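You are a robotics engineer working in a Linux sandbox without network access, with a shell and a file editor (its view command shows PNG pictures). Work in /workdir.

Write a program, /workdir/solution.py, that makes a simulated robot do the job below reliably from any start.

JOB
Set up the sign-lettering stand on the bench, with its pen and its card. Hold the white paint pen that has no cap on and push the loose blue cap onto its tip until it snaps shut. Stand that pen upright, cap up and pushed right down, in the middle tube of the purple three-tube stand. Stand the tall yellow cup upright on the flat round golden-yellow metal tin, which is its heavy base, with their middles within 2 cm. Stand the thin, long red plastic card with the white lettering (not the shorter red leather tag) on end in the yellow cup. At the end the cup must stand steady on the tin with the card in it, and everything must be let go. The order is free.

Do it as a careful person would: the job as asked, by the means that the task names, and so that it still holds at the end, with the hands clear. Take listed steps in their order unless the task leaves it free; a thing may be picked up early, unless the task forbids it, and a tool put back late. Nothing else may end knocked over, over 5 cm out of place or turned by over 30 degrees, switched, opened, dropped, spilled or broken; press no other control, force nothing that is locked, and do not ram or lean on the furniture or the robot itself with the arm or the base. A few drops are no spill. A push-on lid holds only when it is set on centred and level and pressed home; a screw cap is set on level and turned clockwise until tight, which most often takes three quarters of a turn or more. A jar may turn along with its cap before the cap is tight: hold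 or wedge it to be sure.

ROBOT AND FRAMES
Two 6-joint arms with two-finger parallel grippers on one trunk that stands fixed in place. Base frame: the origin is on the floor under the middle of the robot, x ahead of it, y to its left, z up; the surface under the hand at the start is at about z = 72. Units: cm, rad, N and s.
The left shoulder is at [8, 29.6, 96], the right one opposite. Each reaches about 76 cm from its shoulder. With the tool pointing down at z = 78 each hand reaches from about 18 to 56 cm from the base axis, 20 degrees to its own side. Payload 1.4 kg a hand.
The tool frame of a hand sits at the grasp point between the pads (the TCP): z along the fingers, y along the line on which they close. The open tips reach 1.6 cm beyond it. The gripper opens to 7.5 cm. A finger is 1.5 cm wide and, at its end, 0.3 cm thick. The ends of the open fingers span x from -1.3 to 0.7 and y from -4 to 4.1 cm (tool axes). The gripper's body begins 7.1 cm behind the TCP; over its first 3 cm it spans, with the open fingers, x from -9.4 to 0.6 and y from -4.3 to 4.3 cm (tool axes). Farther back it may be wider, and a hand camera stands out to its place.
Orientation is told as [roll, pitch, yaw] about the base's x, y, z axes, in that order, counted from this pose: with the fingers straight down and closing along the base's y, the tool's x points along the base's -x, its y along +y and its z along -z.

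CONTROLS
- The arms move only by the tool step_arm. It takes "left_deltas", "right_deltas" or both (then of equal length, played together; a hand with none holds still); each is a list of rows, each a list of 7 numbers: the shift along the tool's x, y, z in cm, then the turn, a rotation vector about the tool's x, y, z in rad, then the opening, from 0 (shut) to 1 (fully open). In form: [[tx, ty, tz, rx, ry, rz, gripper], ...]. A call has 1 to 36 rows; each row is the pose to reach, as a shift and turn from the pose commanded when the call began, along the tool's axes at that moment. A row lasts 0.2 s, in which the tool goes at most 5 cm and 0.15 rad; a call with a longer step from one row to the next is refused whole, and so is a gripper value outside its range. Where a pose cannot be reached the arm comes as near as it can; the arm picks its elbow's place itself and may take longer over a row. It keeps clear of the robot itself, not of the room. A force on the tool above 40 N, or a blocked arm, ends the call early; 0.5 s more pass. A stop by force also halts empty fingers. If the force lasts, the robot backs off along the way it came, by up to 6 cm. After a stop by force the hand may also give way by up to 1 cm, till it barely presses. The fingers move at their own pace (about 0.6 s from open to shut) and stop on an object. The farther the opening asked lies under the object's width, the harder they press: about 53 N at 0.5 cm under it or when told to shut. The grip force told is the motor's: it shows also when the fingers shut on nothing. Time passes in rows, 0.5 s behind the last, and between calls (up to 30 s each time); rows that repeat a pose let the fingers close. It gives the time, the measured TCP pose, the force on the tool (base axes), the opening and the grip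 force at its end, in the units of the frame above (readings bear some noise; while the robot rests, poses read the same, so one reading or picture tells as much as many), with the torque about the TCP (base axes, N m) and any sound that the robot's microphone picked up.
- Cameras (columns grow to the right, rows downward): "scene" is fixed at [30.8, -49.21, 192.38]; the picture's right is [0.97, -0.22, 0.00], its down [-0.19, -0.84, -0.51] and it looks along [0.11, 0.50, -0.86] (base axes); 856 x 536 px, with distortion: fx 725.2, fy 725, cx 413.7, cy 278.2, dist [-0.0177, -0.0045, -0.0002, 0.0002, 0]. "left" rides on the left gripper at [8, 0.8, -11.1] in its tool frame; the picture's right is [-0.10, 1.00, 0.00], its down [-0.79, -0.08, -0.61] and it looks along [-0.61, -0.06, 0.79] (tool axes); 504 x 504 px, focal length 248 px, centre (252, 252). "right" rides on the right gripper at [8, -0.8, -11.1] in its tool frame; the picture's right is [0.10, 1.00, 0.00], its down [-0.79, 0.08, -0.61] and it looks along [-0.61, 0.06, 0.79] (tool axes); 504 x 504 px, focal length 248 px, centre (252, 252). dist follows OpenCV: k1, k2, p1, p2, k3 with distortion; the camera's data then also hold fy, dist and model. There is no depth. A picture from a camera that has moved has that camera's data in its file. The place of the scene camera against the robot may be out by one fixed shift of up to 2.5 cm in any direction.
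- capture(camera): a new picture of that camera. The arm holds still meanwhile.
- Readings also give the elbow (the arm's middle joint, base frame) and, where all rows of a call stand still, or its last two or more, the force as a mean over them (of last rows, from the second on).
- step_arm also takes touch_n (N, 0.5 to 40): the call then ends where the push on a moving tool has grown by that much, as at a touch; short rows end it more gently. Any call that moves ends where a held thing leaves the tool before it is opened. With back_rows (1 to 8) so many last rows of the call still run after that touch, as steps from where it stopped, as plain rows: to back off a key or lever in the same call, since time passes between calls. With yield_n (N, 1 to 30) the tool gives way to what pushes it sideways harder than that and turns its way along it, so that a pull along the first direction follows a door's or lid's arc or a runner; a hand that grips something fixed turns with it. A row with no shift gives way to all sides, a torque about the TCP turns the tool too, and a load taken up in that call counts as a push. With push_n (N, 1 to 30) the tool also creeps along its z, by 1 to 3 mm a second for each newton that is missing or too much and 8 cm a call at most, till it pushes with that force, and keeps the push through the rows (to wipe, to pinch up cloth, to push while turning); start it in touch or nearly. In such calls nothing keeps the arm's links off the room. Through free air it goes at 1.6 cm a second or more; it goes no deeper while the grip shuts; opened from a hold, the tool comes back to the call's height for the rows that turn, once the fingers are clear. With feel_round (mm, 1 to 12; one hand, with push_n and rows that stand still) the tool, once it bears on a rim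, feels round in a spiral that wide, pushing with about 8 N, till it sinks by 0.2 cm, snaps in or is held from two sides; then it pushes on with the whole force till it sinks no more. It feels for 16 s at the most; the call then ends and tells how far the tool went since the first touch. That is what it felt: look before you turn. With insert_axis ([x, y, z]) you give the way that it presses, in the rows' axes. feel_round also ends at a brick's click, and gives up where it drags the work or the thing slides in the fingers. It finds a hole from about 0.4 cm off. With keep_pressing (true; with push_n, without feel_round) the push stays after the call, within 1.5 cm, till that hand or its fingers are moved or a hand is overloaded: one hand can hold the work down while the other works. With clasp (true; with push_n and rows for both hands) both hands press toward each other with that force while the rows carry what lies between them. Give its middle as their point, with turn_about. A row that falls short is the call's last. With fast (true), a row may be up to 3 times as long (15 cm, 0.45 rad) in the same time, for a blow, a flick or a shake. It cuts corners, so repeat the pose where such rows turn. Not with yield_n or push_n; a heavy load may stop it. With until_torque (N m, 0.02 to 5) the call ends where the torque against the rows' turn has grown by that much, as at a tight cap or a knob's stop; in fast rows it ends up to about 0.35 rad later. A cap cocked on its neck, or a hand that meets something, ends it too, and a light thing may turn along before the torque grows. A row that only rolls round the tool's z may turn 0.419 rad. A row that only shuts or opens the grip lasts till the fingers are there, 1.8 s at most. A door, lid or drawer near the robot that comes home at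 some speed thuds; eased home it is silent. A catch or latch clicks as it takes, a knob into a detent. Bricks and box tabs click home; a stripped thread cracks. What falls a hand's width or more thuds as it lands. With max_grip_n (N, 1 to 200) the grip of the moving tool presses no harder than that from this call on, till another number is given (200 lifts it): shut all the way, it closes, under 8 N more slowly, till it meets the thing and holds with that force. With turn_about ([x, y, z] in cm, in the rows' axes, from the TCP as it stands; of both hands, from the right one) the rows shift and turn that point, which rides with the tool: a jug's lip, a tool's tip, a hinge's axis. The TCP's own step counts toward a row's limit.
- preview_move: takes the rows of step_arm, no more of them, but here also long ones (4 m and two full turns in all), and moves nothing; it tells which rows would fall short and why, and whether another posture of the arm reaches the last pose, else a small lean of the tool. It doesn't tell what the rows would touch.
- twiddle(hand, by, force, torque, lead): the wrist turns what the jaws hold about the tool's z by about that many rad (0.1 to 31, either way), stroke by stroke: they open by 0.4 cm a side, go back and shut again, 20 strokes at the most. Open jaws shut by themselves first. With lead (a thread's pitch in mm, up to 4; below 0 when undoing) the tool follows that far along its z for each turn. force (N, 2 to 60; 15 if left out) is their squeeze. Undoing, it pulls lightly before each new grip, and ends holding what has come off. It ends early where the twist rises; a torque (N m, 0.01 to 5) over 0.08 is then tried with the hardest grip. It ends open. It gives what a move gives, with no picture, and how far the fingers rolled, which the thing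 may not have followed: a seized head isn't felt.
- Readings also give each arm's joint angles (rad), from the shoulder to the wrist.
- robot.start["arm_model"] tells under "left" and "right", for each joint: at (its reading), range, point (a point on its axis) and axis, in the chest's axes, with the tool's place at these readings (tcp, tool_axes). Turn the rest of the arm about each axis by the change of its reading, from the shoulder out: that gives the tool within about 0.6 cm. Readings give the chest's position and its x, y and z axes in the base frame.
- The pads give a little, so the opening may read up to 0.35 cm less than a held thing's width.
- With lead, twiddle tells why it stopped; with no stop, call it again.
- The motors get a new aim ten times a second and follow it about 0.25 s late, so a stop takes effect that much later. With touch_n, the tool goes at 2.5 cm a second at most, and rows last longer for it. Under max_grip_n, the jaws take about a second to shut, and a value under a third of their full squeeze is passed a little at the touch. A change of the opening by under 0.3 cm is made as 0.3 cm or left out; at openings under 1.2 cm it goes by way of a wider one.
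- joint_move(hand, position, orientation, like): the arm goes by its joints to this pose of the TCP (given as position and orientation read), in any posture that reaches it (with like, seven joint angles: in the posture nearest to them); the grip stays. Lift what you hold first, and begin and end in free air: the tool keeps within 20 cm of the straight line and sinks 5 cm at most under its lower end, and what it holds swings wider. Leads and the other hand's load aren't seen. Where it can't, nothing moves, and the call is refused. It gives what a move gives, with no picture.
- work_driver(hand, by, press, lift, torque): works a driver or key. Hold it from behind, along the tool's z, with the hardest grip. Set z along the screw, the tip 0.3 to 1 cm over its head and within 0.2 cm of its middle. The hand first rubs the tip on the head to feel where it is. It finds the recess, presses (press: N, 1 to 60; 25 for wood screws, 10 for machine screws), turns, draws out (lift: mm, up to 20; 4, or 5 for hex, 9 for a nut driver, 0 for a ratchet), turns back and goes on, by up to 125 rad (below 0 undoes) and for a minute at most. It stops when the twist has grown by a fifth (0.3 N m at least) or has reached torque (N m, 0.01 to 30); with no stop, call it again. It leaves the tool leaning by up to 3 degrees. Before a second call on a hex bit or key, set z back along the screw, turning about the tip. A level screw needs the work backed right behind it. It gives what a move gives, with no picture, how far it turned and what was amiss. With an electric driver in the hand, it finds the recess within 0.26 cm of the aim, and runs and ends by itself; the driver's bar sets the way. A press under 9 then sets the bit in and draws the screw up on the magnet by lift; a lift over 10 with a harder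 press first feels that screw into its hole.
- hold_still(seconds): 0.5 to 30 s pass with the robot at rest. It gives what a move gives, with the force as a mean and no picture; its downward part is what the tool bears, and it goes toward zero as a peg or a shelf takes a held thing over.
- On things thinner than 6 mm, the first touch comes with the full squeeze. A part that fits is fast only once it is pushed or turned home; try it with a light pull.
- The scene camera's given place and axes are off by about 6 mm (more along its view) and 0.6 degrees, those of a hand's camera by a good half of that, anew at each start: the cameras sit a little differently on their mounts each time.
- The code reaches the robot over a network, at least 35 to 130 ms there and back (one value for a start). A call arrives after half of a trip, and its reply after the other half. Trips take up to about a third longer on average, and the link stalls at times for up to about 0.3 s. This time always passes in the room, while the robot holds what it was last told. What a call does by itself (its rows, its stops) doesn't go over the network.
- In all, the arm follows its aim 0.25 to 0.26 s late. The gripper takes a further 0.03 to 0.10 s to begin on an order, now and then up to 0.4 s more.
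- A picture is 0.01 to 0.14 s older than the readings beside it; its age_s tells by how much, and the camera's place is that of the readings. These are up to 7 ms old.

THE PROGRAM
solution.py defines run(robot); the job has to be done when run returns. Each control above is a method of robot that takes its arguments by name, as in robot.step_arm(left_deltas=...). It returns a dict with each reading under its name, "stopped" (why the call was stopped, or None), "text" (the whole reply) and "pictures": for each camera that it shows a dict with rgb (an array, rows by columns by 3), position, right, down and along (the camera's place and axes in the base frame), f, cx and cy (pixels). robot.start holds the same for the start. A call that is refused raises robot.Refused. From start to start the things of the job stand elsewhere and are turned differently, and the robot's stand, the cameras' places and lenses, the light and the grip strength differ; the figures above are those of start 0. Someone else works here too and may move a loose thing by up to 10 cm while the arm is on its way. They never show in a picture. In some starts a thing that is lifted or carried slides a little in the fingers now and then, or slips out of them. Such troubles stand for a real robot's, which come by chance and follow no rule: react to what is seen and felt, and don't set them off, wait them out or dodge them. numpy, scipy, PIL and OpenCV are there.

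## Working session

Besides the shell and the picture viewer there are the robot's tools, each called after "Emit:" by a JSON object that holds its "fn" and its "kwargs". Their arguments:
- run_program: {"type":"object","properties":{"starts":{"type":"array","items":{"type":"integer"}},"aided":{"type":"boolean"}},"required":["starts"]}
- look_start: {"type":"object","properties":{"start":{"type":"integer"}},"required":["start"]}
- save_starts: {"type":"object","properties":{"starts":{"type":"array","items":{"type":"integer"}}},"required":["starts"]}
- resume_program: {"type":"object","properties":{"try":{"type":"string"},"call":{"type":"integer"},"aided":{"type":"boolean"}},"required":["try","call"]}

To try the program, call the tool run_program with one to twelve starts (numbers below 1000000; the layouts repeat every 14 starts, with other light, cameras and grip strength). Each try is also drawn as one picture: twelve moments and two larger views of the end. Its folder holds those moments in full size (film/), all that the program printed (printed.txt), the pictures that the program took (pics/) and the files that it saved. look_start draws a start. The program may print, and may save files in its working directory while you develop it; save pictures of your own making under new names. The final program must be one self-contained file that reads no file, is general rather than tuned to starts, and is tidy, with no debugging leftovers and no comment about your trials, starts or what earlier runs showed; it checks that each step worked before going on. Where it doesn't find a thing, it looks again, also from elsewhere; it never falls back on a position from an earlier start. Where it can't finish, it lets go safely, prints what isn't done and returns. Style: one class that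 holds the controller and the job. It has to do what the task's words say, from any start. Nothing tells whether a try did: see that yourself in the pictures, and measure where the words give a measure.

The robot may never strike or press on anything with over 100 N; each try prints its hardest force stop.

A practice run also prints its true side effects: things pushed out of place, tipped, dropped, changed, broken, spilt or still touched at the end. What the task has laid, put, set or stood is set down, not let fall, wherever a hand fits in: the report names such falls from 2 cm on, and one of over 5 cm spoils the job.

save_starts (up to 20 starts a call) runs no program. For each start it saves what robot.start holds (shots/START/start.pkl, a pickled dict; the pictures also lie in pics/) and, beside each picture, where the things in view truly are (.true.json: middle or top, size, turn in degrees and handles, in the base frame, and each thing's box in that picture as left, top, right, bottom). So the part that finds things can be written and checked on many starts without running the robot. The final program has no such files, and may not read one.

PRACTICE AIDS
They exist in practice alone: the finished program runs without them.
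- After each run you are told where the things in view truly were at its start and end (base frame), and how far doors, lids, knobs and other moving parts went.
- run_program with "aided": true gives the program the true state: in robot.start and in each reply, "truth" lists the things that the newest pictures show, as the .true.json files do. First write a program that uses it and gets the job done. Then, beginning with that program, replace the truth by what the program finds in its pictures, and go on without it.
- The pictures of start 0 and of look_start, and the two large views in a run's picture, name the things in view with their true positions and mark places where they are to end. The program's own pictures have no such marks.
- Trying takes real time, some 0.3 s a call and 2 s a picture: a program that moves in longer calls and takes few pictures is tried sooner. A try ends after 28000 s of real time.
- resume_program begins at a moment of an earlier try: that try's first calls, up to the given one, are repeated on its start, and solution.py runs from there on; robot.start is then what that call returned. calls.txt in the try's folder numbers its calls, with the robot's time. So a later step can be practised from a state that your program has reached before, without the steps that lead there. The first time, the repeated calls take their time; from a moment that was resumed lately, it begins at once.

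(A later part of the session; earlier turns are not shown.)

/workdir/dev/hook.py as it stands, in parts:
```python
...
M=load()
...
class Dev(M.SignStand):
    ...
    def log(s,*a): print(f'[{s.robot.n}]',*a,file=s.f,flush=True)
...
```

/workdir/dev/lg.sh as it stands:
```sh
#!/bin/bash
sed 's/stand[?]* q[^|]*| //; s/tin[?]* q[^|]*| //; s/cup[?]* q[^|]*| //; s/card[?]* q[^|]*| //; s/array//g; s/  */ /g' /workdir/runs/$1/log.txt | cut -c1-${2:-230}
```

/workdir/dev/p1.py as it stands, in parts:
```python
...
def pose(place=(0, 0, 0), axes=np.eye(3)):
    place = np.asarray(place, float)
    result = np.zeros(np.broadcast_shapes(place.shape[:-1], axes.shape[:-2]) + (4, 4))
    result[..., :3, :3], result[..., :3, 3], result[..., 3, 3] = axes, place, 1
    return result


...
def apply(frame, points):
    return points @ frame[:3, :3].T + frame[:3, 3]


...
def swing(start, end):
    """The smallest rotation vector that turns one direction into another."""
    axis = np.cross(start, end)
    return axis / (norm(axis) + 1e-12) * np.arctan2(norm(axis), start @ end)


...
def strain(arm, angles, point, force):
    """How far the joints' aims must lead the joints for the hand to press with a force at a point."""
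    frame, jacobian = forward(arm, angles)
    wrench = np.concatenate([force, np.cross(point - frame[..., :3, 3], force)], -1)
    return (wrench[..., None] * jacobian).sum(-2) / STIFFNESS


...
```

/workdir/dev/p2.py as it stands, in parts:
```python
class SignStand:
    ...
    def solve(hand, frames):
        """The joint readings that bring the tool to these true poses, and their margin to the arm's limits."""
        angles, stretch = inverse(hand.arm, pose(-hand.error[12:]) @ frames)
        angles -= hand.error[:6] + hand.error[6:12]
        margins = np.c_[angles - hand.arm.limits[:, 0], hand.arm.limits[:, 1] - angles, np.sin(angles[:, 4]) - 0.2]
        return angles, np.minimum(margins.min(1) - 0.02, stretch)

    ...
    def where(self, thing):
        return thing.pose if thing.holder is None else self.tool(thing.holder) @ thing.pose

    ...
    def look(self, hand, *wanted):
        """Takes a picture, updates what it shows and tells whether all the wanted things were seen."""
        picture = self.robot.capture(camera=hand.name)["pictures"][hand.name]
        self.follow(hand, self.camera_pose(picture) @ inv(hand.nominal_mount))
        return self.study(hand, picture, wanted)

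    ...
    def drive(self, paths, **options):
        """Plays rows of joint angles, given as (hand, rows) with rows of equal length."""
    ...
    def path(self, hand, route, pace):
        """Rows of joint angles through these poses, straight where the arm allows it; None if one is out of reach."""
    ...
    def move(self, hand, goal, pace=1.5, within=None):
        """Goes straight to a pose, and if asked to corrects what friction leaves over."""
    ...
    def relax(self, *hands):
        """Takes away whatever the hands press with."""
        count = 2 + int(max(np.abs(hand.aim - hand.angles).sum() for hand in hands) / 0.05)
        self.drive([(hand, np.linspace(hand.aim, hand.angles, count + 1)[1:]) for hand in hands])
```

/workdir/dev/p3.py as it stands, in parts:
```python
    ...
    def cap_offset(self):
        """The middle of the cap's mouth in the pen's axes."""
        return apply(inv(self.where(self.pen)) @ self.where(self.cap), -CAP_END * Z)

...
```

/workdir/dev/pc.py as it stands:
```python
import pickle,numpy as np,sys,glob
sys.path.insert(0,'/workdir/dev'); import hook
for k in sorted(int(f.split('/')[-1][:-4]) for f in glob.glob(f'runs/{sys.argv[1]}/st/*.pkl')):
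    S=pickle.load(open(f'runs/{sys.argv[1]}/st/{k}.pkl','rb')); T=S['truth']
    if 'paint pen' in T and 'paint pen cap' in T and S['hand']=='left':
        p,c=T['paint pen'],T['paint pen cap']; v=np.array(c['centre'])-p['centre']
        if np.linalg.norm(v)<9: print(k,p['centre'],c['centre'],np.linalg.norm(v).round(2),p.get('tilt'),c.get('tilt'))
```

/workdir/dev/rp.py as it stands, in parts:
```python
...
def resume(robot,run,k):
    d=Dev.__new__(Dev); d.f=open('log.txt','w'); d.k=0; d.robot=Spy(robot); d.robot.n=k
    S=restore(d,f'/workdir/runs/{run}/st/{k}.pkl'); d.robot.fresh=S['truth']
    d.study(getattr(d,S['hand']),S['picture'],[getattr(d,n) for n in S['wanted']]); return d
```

Emit:
{"fn": "resume_program", "kwargs": {"try": "005_start1", "call": 77, "aided": true}}

```text
start 1: the program ran to its end; ended at 144 s after 28 calls; force stops 0; side effects: paint pen blue is still touched; paint pen blue/cap is still touched; picture: runs/007_start1/film.png
truly, at the start (base frame, cm): paint pen middle [50.1, -9.9, 72.8], turned 91.0 degrees; paint pen stand middle well top [54.0, 10.0, 72.8], turned 0.0 degrees; pen cup middle [50.1, 33.3, 76.5], turned -119.0 degrees; wax tin middle [46.6, -2.0, 73.0], turned -165.0 degrees; colour swatch middle [51.8, 23.4, 72.2], turned -94.0 degrees; pen tub top [50.1, 33.3, 72.4], turned -119.0 degrees; wheeled stand middle [10.5, 299.0, 33.7], turned 0.0 degrees; paint pen cap middle [48.0, -28.0, 74.0], turned 0.0 degrees; badge front middle [61.2, -48.5, 72.3], turned -88.0 degrees; paint pen stand middle [54.0, 10.0, 74.4], turned 0.0 degrees; badge back middle [61.2, -40.0, 72.3], turned -88.0 degrees; leather key tag middle [63.0, -58.0, 72.2], turned -88.0 degrees; ball bearing middle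 [60.5, -28.5, 72.3], turned -92.0 degrees; printed vase middle [65.1, 27.1, 76.5], turned 20.0 degrees; badge front middle [68.0, -47.0, 72.3], turned -95.0 degrees; game turret middle [54.0, 50.0, 74.8], turned -95.0 degrees
truly, at the end (base frame, cm): paint pen middle [44.3, -15.6, 81.0], turned 82.0 degrees; paint pen stand middle well top [54.0, 10.0, 72.8], turned 0.0 degrees; pen cup middle [50.1, 33.3, 76.5], turned -119.0 degrees; wax tin middle [46.6, -2.0, 73.0], turned -165.0 degrees; colour swatch middle [51.8, 23.4, 72.2], turned -94.0 degrees; pen tub top [50.1, 33.3, 72.4], turned -119.0 degrees; wheeled stand middle [10.5, 299.0, 33.7], turned 0.0 degrees; paint pen cap middle [43.6, -10.0, 85.4], turned 26.0 degrees; idler wheel middle [61.2, -20.0, 72.9], turned -88.0 degrees; brass insert middle [60.5, -5.5, 72.6], turned -92.0 degrees; ball bearing middle [60.5, -28.5, 72.3], turned -92.0 degrees; brass insert middle [64.0, -7.5, 72.6], turned -88.0 degrees; printed mount middle [61.0, 1.5, 72.9], turned -88.0 degrees; paint pen stand middle [54.0, 10.0, 74.4], turned 0.0 degrees; idler wheel middle [68.0, -18.0, 72.9], turned -95.0 degrees; ball bearing middle [64.5, -30.0, 72.3], turned -88.0 degrees
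```

```bash
cd /workdir; dev/lg.sh 007_start1 300 | tail -n +6; python3 dev/pc.py 007_start1
```

```text
[82] angles [([ 0.67, 0.3 , 2.41, -0.92, 1.28, 0.46]), ([ 0.08, 0.68, 2.56, -1.22, 0.56, -0.91])]
[83] look l ['pen', 'cap'] True 0.1s pen q0.78 s0.8 m4[ 0.07 -0.05 0.18] | cap q0.96 s0.5 m1[ 0.13 -0. 0.08]
[84] look r ['pen', 'cap'] True 0.1s pen q0.68 s0.8 m0[ 0.18 -0.17 0.07] | cap q0.84 s0.7 m3[ 0.25 -0.13 0.05]
[84] offset [-0.25 -0.94] [0.3 0.36 9.88] True
[85] move left [40.8 -4.7 89.4] err [-0.2 0.13 -0.21] [ 0.3 0.4 -0.2] F[-1.1, 2.7, 2.1]
[86] look l ['pen', 'cap'] True 0.1s pen q0.72 s0.8 m7[ 0.09 -0.04 0.16] | cap q0.96 s0.5 m1[ 0.22 -0.17 0. ]
[87] look r ['pen', 'cap'] True 0.1s pen q0.67 s0.8 m0[ 0.18 -0.16 0.07] | cap q0.94 s0.5 m3[ 0.22 -0.2 -0.02]
[87] offset [-0.15 -0.72] [0.11 0.3 8.04] True
[88] look l ['pen', 'cap'] True 0.1s pen q0.71 s0.8 m7[ 0.17 -0.16 0.07] | cap q0.96 s0.5 m1[ 0.22 -0.2 -0.03]
[89] look r ['pen', 'cap'] True 0.1s pen q0.68 s0.8 m1[ 0.18 -0.18 0.07] | cap q0.94 s0.5 m4[ 0.23 -0.23 -0.03]
[89] offset [-0.14 -0.79] [0.13 0.29 8.02] True
[91] move left [41.2 -5.9 88.4] err [ 0.01 -0.02 0.06] [-0.1 -0. -0.1] F[-1.6, 3.7, 1.3]
[92] look l ['pen', 'cap'] True 0.1s pen q0.73 s0.7 m10[ 0.07 -0.07 0.16] | cap q0.91 s0.5 m0[ 0.27 -0.18 0.07]
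[93] look r ['pen', 'cap'] True 0.1s pen q0.68 s0.8 m1[ 0.18 -0.18 0.07] | cap q0.92 s0.3 m2[ 0.26 -0.18 0.08]
[93] offset [-0. -0.04] [-0.04 -0.05 6.57] True
[94] move left [41.4 -6.8 87.6] err [-0.17 0.08 -0.13] [ 0.4 -0.1 -0.2] F[-0.9, 1.9, 1.6]
[94] offset by readings [0.09 0.2 5.25]
[95] look l ['pen', 'cap'] True 0.1s pen q0.72 s0.6 m4[ 0.08 -0.11 0.15] | cap q0.96 s0.5 m1[ 0.18 -0.22 0. ]
[96] look r ['pen', 'cap'] False 0.1s pen q0.67 s0.8 m0[ 0.17 -0.21 0.08]
[96] offset [-0.22 -0.26] [0.09 0.25 5.41]
[97] move left [41.6 -7.5 87. ] err [0.06 0.21 0.13] [-0. -0.4 0. ] F[-1.6, 3.0, 2.7]
[97] offset by readings [0.11 0.08 4.92]
[98] look l ['pen', 'cap'] True 0.1s pen q0.71 s0.5 m3[-0.02 0.04 0.1 ] | cap q1.00 s0.5 m0[ 0.18 -0.18 0.02]
[99] look r ['pen', 'cap'] False 0.1s pen q0.68 s0.8 m0[ 0.15 -0.12 0.06]
[99] offset [-1.05 0.56] [0.15 0.22 5.11]
[100] move left [42.1 -8.6 86.3] err [0.27 0.35 0.37] [-0.3 -0.5 0.7] F[-3.4, 5.9, 3.9]
[100] offset by readings [0.04 0.1 4.91]
[101] look l ['pen', 'cap'] True 0.1s pen q0.71 s0.6 m3[ 0.01 -0.01 0.05] | cap q0.96 s0.5 m0[ 0.14 -0.13 0.04]
[102] look r ['pen', 'cap'] False 0.1s pen q0.69 s0.8 m1[ 0.16 -0.17 0.03]
[102] offset [-2.68 2.24] [0.12 0.21 5.12]
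[103] move left [43. -9.9 85.4] err [0.58 0.63 0.69] [-0.6 -1.1 1.2] F[-4.3, 7.4, 4.4]
[103] offset by readings [ 0.11 -0.06 4.91]
[104] look l ['pen', 'cap'] True 0.1s pen q0.71 s0.6 m3[-0.01 0.03 0.08] | cap q1.00 s0.5 m1[ 0.18 -0.13 -0.03]
[105] look r ['pen', 'cap'] False 0.2s pen q0.66 s0.8 m0[ 0.14 -0.11 0.06]
[105] offset [-3.44 3.18] [0.1 0.01 5.1 ]
[105] cap_pen 
92 [42.8, -13.0, 82.0] [41.2, -6.7, 87.6] 8.58 49 49
95 [42.8, -13.0, 82.0] [41.3, -7.4, 86.7] 7.46 49 49
98 [43.1, -13.5, 81.9] [41.7, -8.0, 86.3] 7.18 49 49
101 [43.6, -14.4, 81.5] [42.5, -8.9, 85.8] 7.07 50 50
104 [44.3, -15.6, 81.0] [43.6, -10.0, 85.4] 7.16 51 51
```

```bash
cd /workdir; cat > dev/e1.py <<'E'
import sys;sys.path.insert(0,'/workdir/dev')
from rp import *
from numpy.linalg import inv,norm
X,Y,Z=np.eye(3); pose,turn,strain,rot=M.pose,M.turn,M.strain,M.rot
def truth(d):
    T=d.robot.truth; return round(float(norm(np.array(T['paint pen cap']['centre'])-T['paint pen']['centre']))-2,2)
def rel(d): return inv(d.where(d.pen))@d.where(d.cap)
def show(d,tag): d.log(tag,np.degrees(rel(d)[:2,2]),d.cap_offset(),'true',truth(d))
def go(robot):
    d=resume(robot,'007_start1',93); L,R=d.hands
    r=rel(d); roll=pose(axes=rot(M.swing(r[:3,2],Z))@r[:3,:3])
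    def goal(pen,mouth,lean): return pen@pose(mouth,rot(lean))@pose(2*Z)@roll@inv(d.cap.pose)
    trials=[(0,(0,0)),(90,(0,0)),(180,(0,0)),(270,(0,0)),(0,(0.2,0)),(0,(-0.2,0)),(0,(0,0.2)),(0,(0,-0.2)),(120,(0.15,0.15)),(240,(-0.15,0.15))]
    for n,(a,err) in enumerate(trials):
        u=rot(np.radians(a)*Z)@X; lean=np.radians(12)*np.cross(u,Z); err=np.r_[err,0]
        for h in (6.5,5.5):
            d.move(L,goal(d.where(d.pen),h*Z-0.15*u+err,lean),pace=0.6,within=0.08)
            d.look(L,d.pen,d.cap)
            if h>6: d.look(R,d.pen,d.cap)
        show(d,f'T{n} {a} {err} pre')
        pen=d.where(d.pen); base=R.aim; point=M.apply(pen,5*Z)
        keys=[(5.0,1,0,2.5),(4.9,1,2.5,2.5),(4.5,0,2,3),(4.0,0,0,3)]
        rows=[[L.aim],[R.aim]]
        for h,s,side,down in keys:
            f=pen[:3,:3]@(side*u-down*Z); al=d.solve(L,goal(pen,h*Z-0.15*u*s+err,lean*s))[0][0]
            for row,aim in zip(rows,(al+strain(L.arm,al,point,f),base+strain(R.arm,R.angles,point,-f))):
                row+=list(np.linspace(row[-1],aim,7)[1:])
        d.drive([(L,rows[0][1:]),(R,rows[1][1:])])
        show(d,'  read'); d.look(L,d.pen,d.cap); show(d,'  POST')
        if n==len(trials)-1: break
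        d.relax(L,R)
        d.move(L,goal(d.where(d.pen),6.5*Z,0*Z),pace=0.4); d.look(L,d.pen,d.cap); show(d,'  back')
    d.heard=''
    if d.cap_offset()[2]<4.7:
        for force in (3,6,9,12,15,18,21,24,27,30):
            axis,point=d.where(d.pen)[:3,2],d.where(d.cap)[:3,3]
            d.drive([(h,np.linspace(h.aim,h.angles+strain(h.arm,h.angles,point,-h.side*force*axis),4)[[1,2,3,3]]) for h in d.hands])
            d.look(L,d.pen,d.cap); show(d,f'F{force} {[d.robot.last[h.name+"_wrist_force"] for h in d.hands]}')
            if 'click' in d.heard or 'snap' in d.heard: break
        d.relax(L,R); d.look(L,d.pen,d.cap); show(d,'end')
E
cat > solution.py <<'E'
import sys
sys.path.insert(0,'/workdir/dev')
import e1
def run(robot): e1.go(robot)
E
```

```text
(no output)
```

Emit:
{"fn": "resume_program", "kwargs": {"try": "007_start1", "call": 93, "aided": true}}

```text
start 1: the program crashed; ended at 329 s after 159 calls; force stops 0; side effects: paint pen blue is still touched; paint pen blue/cap is still touched; picture: runs/008_start1/film.png
truly, at the start (base frame, cm): paint pen middle [50.1, -9.9, 72.8], turned 91.0 degrees; paint pen stand middle well top [54.0, 10.0, 72.8], turned 0.0 degrees; pen cup middle [50.1, 33.3, 76.5], turned -119.0 degrees; wax tin middle [46.6, -2.0, 73.0], turned -165.0 degrees; colour swatch middle [51.8, 23.4, 72.2], turned -94.0 degrees; pen tub top [50.1, 33.3, 72.4], turned -119.0 degrees; wheeled stand middle [10.5, 299.0, 33.7], turned 0.0 degrees; paint pen cap middle [48.0, -28.0, 74.0], turned 0.0 degrees; badge front middle [61.2, -48.5, 72.3], turned -88.0 degrees; paint pen stand middle [54.0, 10.0, 74.4], turned 0.0 degrees; badge back middle [61.2, -40.0, 72.3], turned -88.0 degrees; leather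 key tag middle [63.0, -58.0, 72.2], turned -88.0 degrees; ball bearing middle [60.5, -28.5, 72.3], turned -92.0 degrees; printed vase middle [65.1, 27.1, 76.5], turned 20.0 degrees; badge front middle [68.0, -47.0, 72.3], turned -95.0 degrees; game turret middle [54.0, 50.0, 74.8], turned -95.0 degrees
truly, at the end (base frame, cm): paint pen middle [40.6, -10.7, 82.1], turned 95.0 degrees; paint pen stand middle well top [54.0, 10.0, 72.8], turned 0.0 degrees; pen cup middle [50.1, 33.3, 76.5], turned -119.0 degrees; wax tin middle [46.6, -2.0, 73.0], turned -165.0 degrees; colour swatch middle [51.8, 23.4, 72.2], turned -94.0 degrees; pen tub top [50.1, 33.3, 72.4], turned -119.0 degrees; wheeled stand middle [10.5, 299.0, 33.7], turned 0.0 degrees; paint pen cap middle [37.9, -5.1, 87.6], turned 38.0 degrees; brass insert middle [60.5, -5.5, 72.6], turned -92.0 degrees; idler wheel middle [61.2, -20.0, 72.9], turned -88.0 degrees; brass insert middle [64.0, -7.5, 72.6], turned -88.0 degrees; printed mount middle [61.0, 1.5, 72.9], turned -88.0 degrees; paint pen stand middle [54.0, 10.0, 74.4], turned 0.0 degrees; ball bearing middle [60.5, -28.5, 72.3], turned -92.0 degrees; brass insert middle [67.5, -6.0, 72.6], turned -95.0 degrees; idler wheel middle [68.0, -18.0, 72.9], turned -95.0 degrees
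Traceback (most recent call last):
  File "solution.py", line 4, in run
    def run(robot): e1.go(robot)
                    ~~~~~^^^^^^^
  File "/workdir/dev/e1.py", line 17, in go
    d.move(L,goal(d.where(d.pen),h*Z-0.15*u+err,lean),pace=0.6,within=0.08)
    ~~~~~~^^^^^^^^^^^^^^^^^^^^^^^^^^^^^^^^^^^^^^^^^^^^^^^^^^^^^^^^^^^^^^^^^
  File "/workdir/dev/hook.py", line 60, in f
    try: r=getattr(M.SignStand,name)(s,*a,**k)
           ~~~~~~~~~~~~~~~~~~~~~~~~~^^^^^^^^^^
  File "/tmp/main_2361.py", line 669, in move
    raise RuntimeError("a pose is out of reach")
RuntimeError: a pose is out of reach
```

```bash
cd /workdir; dev/lg.sh 008_start1 200 | grep -v 'look\|move'
```

```text
[102] T0 0 [0 0 0] pre [-11.89 -0.12] [ 0.02 -0.08 5.42] true 5.46
[103] read [ 2.29 -2.55] [-0.11 -0.01 3.19] true 3.49
[104] POST [ 2. -2.55] [-0.01 -0.14 3.31] true 3.56
[107] back [ 0.93 -0.81] [-0.06 0.35 6.1 ] true 6.19
[115] T1 90 [0 0 0] pre [ -2.81 -11.47] [ 0.34 -0.2 5.7 ] true 5.99
[116] read [-0.46 -0.03] [-0.14 0.31 4.55] true 5.11
[117] POST [-0.81 1.35] [-0.11 0.32 4.52] true 5.11
[120] back [-0.2 1.01] [-0.01 -0.05 6.3 ] true 6.66
[127] T2 180 [0 0 0] pre [10.83 0.29] [ 0.27 -0.12 5.27] true 5.42
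[128] read [ 2.06 -1.37] [-0.23 0.04 3.31] true 3.51
[129] POST [ 1.91 -1.45] [-0.01 -0.08 3.31] true 3.51
[132] back [ 0.33 -0.27] [-0.03 0.26 6.25] true 6.3
[145] T3 270 [0 0 0] pre [ 0.02 12.12] [0.05 0.04 5.4 ] true 5.47
[146] read [ 1.99 -1.81] [-0.15 0.01 3.33] true 3.56
[147] POST [ 1.63 -1.7 ] [-0.04 -0.07 3.36] true 3.56
[150] back [ 0.17 -0.34] [0.03 0.15 6.37] true 6.37
[166] T4 0 [0.2 0. 0. ] pre [-11.71 -0.59] [0.12 0.2 5.31] true 5.41
[167] read [-0.86 0.33] [0.1 0.11 4.71] true 5.13
[168] POST [-0.85 0.29] [0.12 0.13 4.69] true 5.13
[171] back [-0.26 0.13] [ 0.02 -0.12 6.3 ] true 6.54
[188] T5 0 [-0.2 0. 0. ] pre [-12.14 -0.05] [-0.14 -0.07 5.52] true 5.62
[189] read [ 2.22 -2.2 ] [-0.09 0.07 3.18] true 3.42
[190] POST [ 1.82 -1.97] [-0.02 -0.08 3.36] true 3.49
[193] back [ 0.73 -0.64] [-0.13 0.03 6.14] true 6.25
[210] T6 0 [0. 0.2 0. ] pre [-12.36 0.25] [-0.16 0.18 5.66] true 5.84
[211] read [-1.03 0.72] [-0.02 0.21 4.69] true 5.21
[212] POST [-1.57 1.07] [0.13 0.07 4.87] true 5.21
[215] back [ 0.36 -0.22] [-0.12 0.08 6.24] true 6.43
[232] T7 0 [ 0. -0.2 0. ] pre [-12.01 0.18] [-0.05 -0.36 5.41] true 5.51
[233] read [ 2.22 -2.27] [-0.1 0.01 3.23] true 3.56
[234] POST [ 1.85 -2.1 ] [-0.01 -0.08 3.36] true 3.56
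[237] back [ 0.48 -0.77] [0.03 0.25 6.14] true 6.22
[247] T8 120 [0.15 0.15 0. ] pre [ 5.69 -10.2 ] [ 0.37 -0.09 5.45] true 5.42
[248] read [ 2.7 -2.23] [-0.22 0.1 3.31] true 3.54
[249] POST [ 2.34 -1.99] [-0.01 -0.05 3.4 ] true 3.54
[252] back [ 0.71 -0.53] [-0.09 0.06 6.15] true 6.3
```

```bash
cd /workdir; cat >> dev/e1.py <<'E'
def ramp(robot):
    d=resume(robot,'008_start1',104); L,R=d.hands
    d.heard=''
    for force in (3,6,9,12,15,18,21,24,27,30):
        axis,point=d.where(d.pen)[:3,2],d.where(d.cap)[:3,3]
        d.drive([(h,np.linspace(h.aim,h.angles+strain(h.arm,h.angles,point,-h.side*force*axis),4)[[1,2,3,3]]) for h in d.hands])
        show(d,'read'); d.look(L,d.pen,d.cap); show(d,f'F{force} {[d.robot.last[h.name+"_wrist_force"] for h in d.hands]}')
        if 'click' in d.heard or 'snap' in d.heard: break
    d.log(d.robot.last['text'],list(d.robot.last))
    d.relax(L,R); d.look(L,d.pen,d.cap); show(d,'end')
    for force in (-2,-4):
        axis,point=d.where(d.pen)[:3,2],d.where(d.cap)[:3,3]
        d.drive([(h,np.linspace(h.aim,h.angles+strain(h.arm,h.angles,point,-h.side*force*axis),4)[[1,2,3,3]]) for h in d.hands])
        show(d,'read'); d.look(L,d.pen,d.cap); show(d,f'F{force} {[d.robot.last[h.name+"_wrist_force"] for h in d.hands]}')
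    d.relax(L,R); d.look(L,d.pen,d.cap); show(d,'end')
E
sed -i 's/e1.go/e1.ramp/' solution.py
```

```text
(no output)
```

Emit:
{"fn": "resume_program", "kwargs": {"try": "008_start1", "call": 104, "aided": true}}

```text
start 1: the program ran to its end; ended at 160 s after 14 calls; force stops 0; side effects: paint pen blue is still touched; paint pen blue/cap is still touched; picture: runs/009_start1/film.png
truly, at the start (base frame, cm): paint pen middle [50.1, -9.9, 72.8], turned 91.0 degrees; paint pen stand middle well top [54.0, 10.0, 72.8], turned 0.0 degrees; pen cup middle [50.1, 33.3, 76.5], turned -119.0 degrees; wax tin middle [46.6, -2.0, 73.0], turned -165.0 degrees; colour swatch middle [51.8, 23.4, 72.2], turned -94.0 degrees; pen tub top [50.1, 33.3, 72.4], turned -119.0 degrees; wheeled stand middle [10.5, 299.0, 33.7], turned 0.0 degrees; paint pen cap middle [48.0, -28.0, 74.0], turned 0.0 degrees; badge front middle [61.2, -48.5, 72.3], turned -88.0 degrees; paint pen stand middle [54.0, 10.0, 74.4], turned 0.0 degrees; badge back middle [61.2, -40.0, 72.3], turned -88.0 degrees; leather key tag middle [63.0, -58.0, 72.2], turned -88.0 degrees; ball bearing middle [60.5, -28.5, 72.3], turned -92.0 degrees; printed vase middle [65.1, 27.1, 76.5], turned 20.0 degrees; badge front middle [68.0, -47.0, 72.3], turned -95.0 degrees; game turret middle [54.0, 50.0, 74.8], turned -95.0 degrees
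truly, at the end (base frame, cm): paint pen middle [42.1, -12.3, 81.8], turned 91.0 degrees; paint pen stand middle well top [54.0, 10.0, 72.8], turned 0.0 degrees; pen cup middle [50.1, 33.3, 76.5], turned -119.0 degrees; wax tin middle [46.6, -2.0, 73.0], turned -165.0 degrees; colour swatch middle [51.8, 23.4, 72.2], turned -94.0 degrees; pen tub top [50.1, 33.3, 72.4], turned -119.0 degrees; wheeled stand middle [10.5, 299.0, 33.7], turned 0.0 degrees; paint pen cap middle [41.1, -8.4, 85.4], turned 32.0 degrees; idler wheel middle [61.2, -20.0, 72.9], turned -88.0 degrees; brass insert middle [60.5, -5.5, 72.6], turned -92.0 degrees; brass insert middle [64.0, -7.5, 72.6], turned -88.0 degrees; ball bearing middle [60.5, -28.5, 72.3], turned -92.0 degrees; paint pen stand middle [54.0, 10.0, 74.4], turned 0.0 degrees; printed mount middle [61.0, 1.5, 72.9], turned -88.0 degrees; idler wheel middle [68.0, -18.0, 72.9], turned -95.0 degrees; brass insert middle [67.5, -6.0, 72.6], turned -95.0 degrees
```

```bash
cd /workdir; dev/lg.sh 009_start1 400 | grep -v 'look\|move'
```

```text
[105] read [ 2.22 -2.68] [-0.1 -0.22 3.24] true 3.51
[106] F3 [[0.4, 1.9, 1.3], [-0.4, -1.6, -1.8]] [ 2.05 -2.83] [-0.04 -0.21 3.24] true 3.51
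[107] read [ 2.69 -3.26] [-0.1 -0.17 3.1 ] true 3.42
[108] F6 [[-0.7, 3.6, 2.0], [0.4, -4.6, -2.2]] [ 2.36 -3.13] [-0.04 -0.26 3.15] true 3.42
[109] reply None ['heard: snap']
[109] read [ 3.02 -3.48] [-0.09 -0.26 2.97] true 3.33
[110] F9 [[-0.7, 5.6, 4.8], [2.9, -5.8, -7.1]] [ 2.54 27.3 ] [-0.17 -2.74 2.1 ] true 3.33
[110] t: 151.3
left_position: [38.95, -9.03, 89.1]
left_orientation: [-1.185, -0.977, 0.272]
left_wrist_force: [-0.7, 5.6, 4.8]
left_ft_torque: [0.06, -0.08, 0.16]
left_width: 1.59
left_finger_force: 59.1
left_joint angles: [0.761, 0.518, 0.0, 2.283, -1.014, 1.363, 0.513]
left_elbow: [16.9, 19.6, 118.91]
right_position: [42.2, -13.67, 80.86]
right_orientation: [-1.152, -1.018, 2.413]
right_wrist_force: [2.9, -5.8, -7.1]
right_ft_torque: [-0.15, 0.13, -0.21]
right_width: 1.45
right_finger_force: 58.9
right_joint angles: [0.094, 0.686, 0.0, 2.559, -1.215, 0.504, -0.922]
right_elbow: [24.61, -28.18, 116.41]
left joints allow a turn about the tool's z of: [2.618, -1.396]
right joints allow a turn about the tool's z of: [2.967, -1.047]
chest position: [0.0, 0.0, 95.98]
chest axes: [[1.0, 0.0, 0.0], [0.0, 1.0, 0.0], [0.0, 0.0, 1.0]]
heard: snap ['stopped', 'text', 't', 'left_position', 'left_orientation', 'left_wrist_force', 'left_ft_torque', 'left_width', 'left_finger_force', 'left_joint angles', 'left_elbow', 'right_position', 'right_orientation', 'right_wrist_force', 'right_ft_torque', 'right_width', 'right_finger_force', 'right_joint angles', 'right_elbow', "left joints allow a turn about the tool's z of", "right joints a
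[112] end [ 1.66 26.6 ] [-0.06 -2.6 2.52] true 3.26
[113] read [ 0.48 27.56] [ 0.17 -2.61 2.87] true 3.4
[114] F-2 [[0.8, -1.8, -1.0], [1.2, 1.3, 2.0]] [ 0.2 25.95] [ 0.2 -2.42 2.84] true 3.4
[115] read [-0.5 26.72] [ 0.25 -2.49 3.04] true 3.26
[116] F-4 [[0.5, -2.5, -3.7], [-1.9, 3.1, 4.2]] [-0.81 25.19] [ 0.32 -2.44 2.97] true 3.26
[118] end [-0.05 24.14] [ 0.27 -2.13 2.74] true 3.4
```

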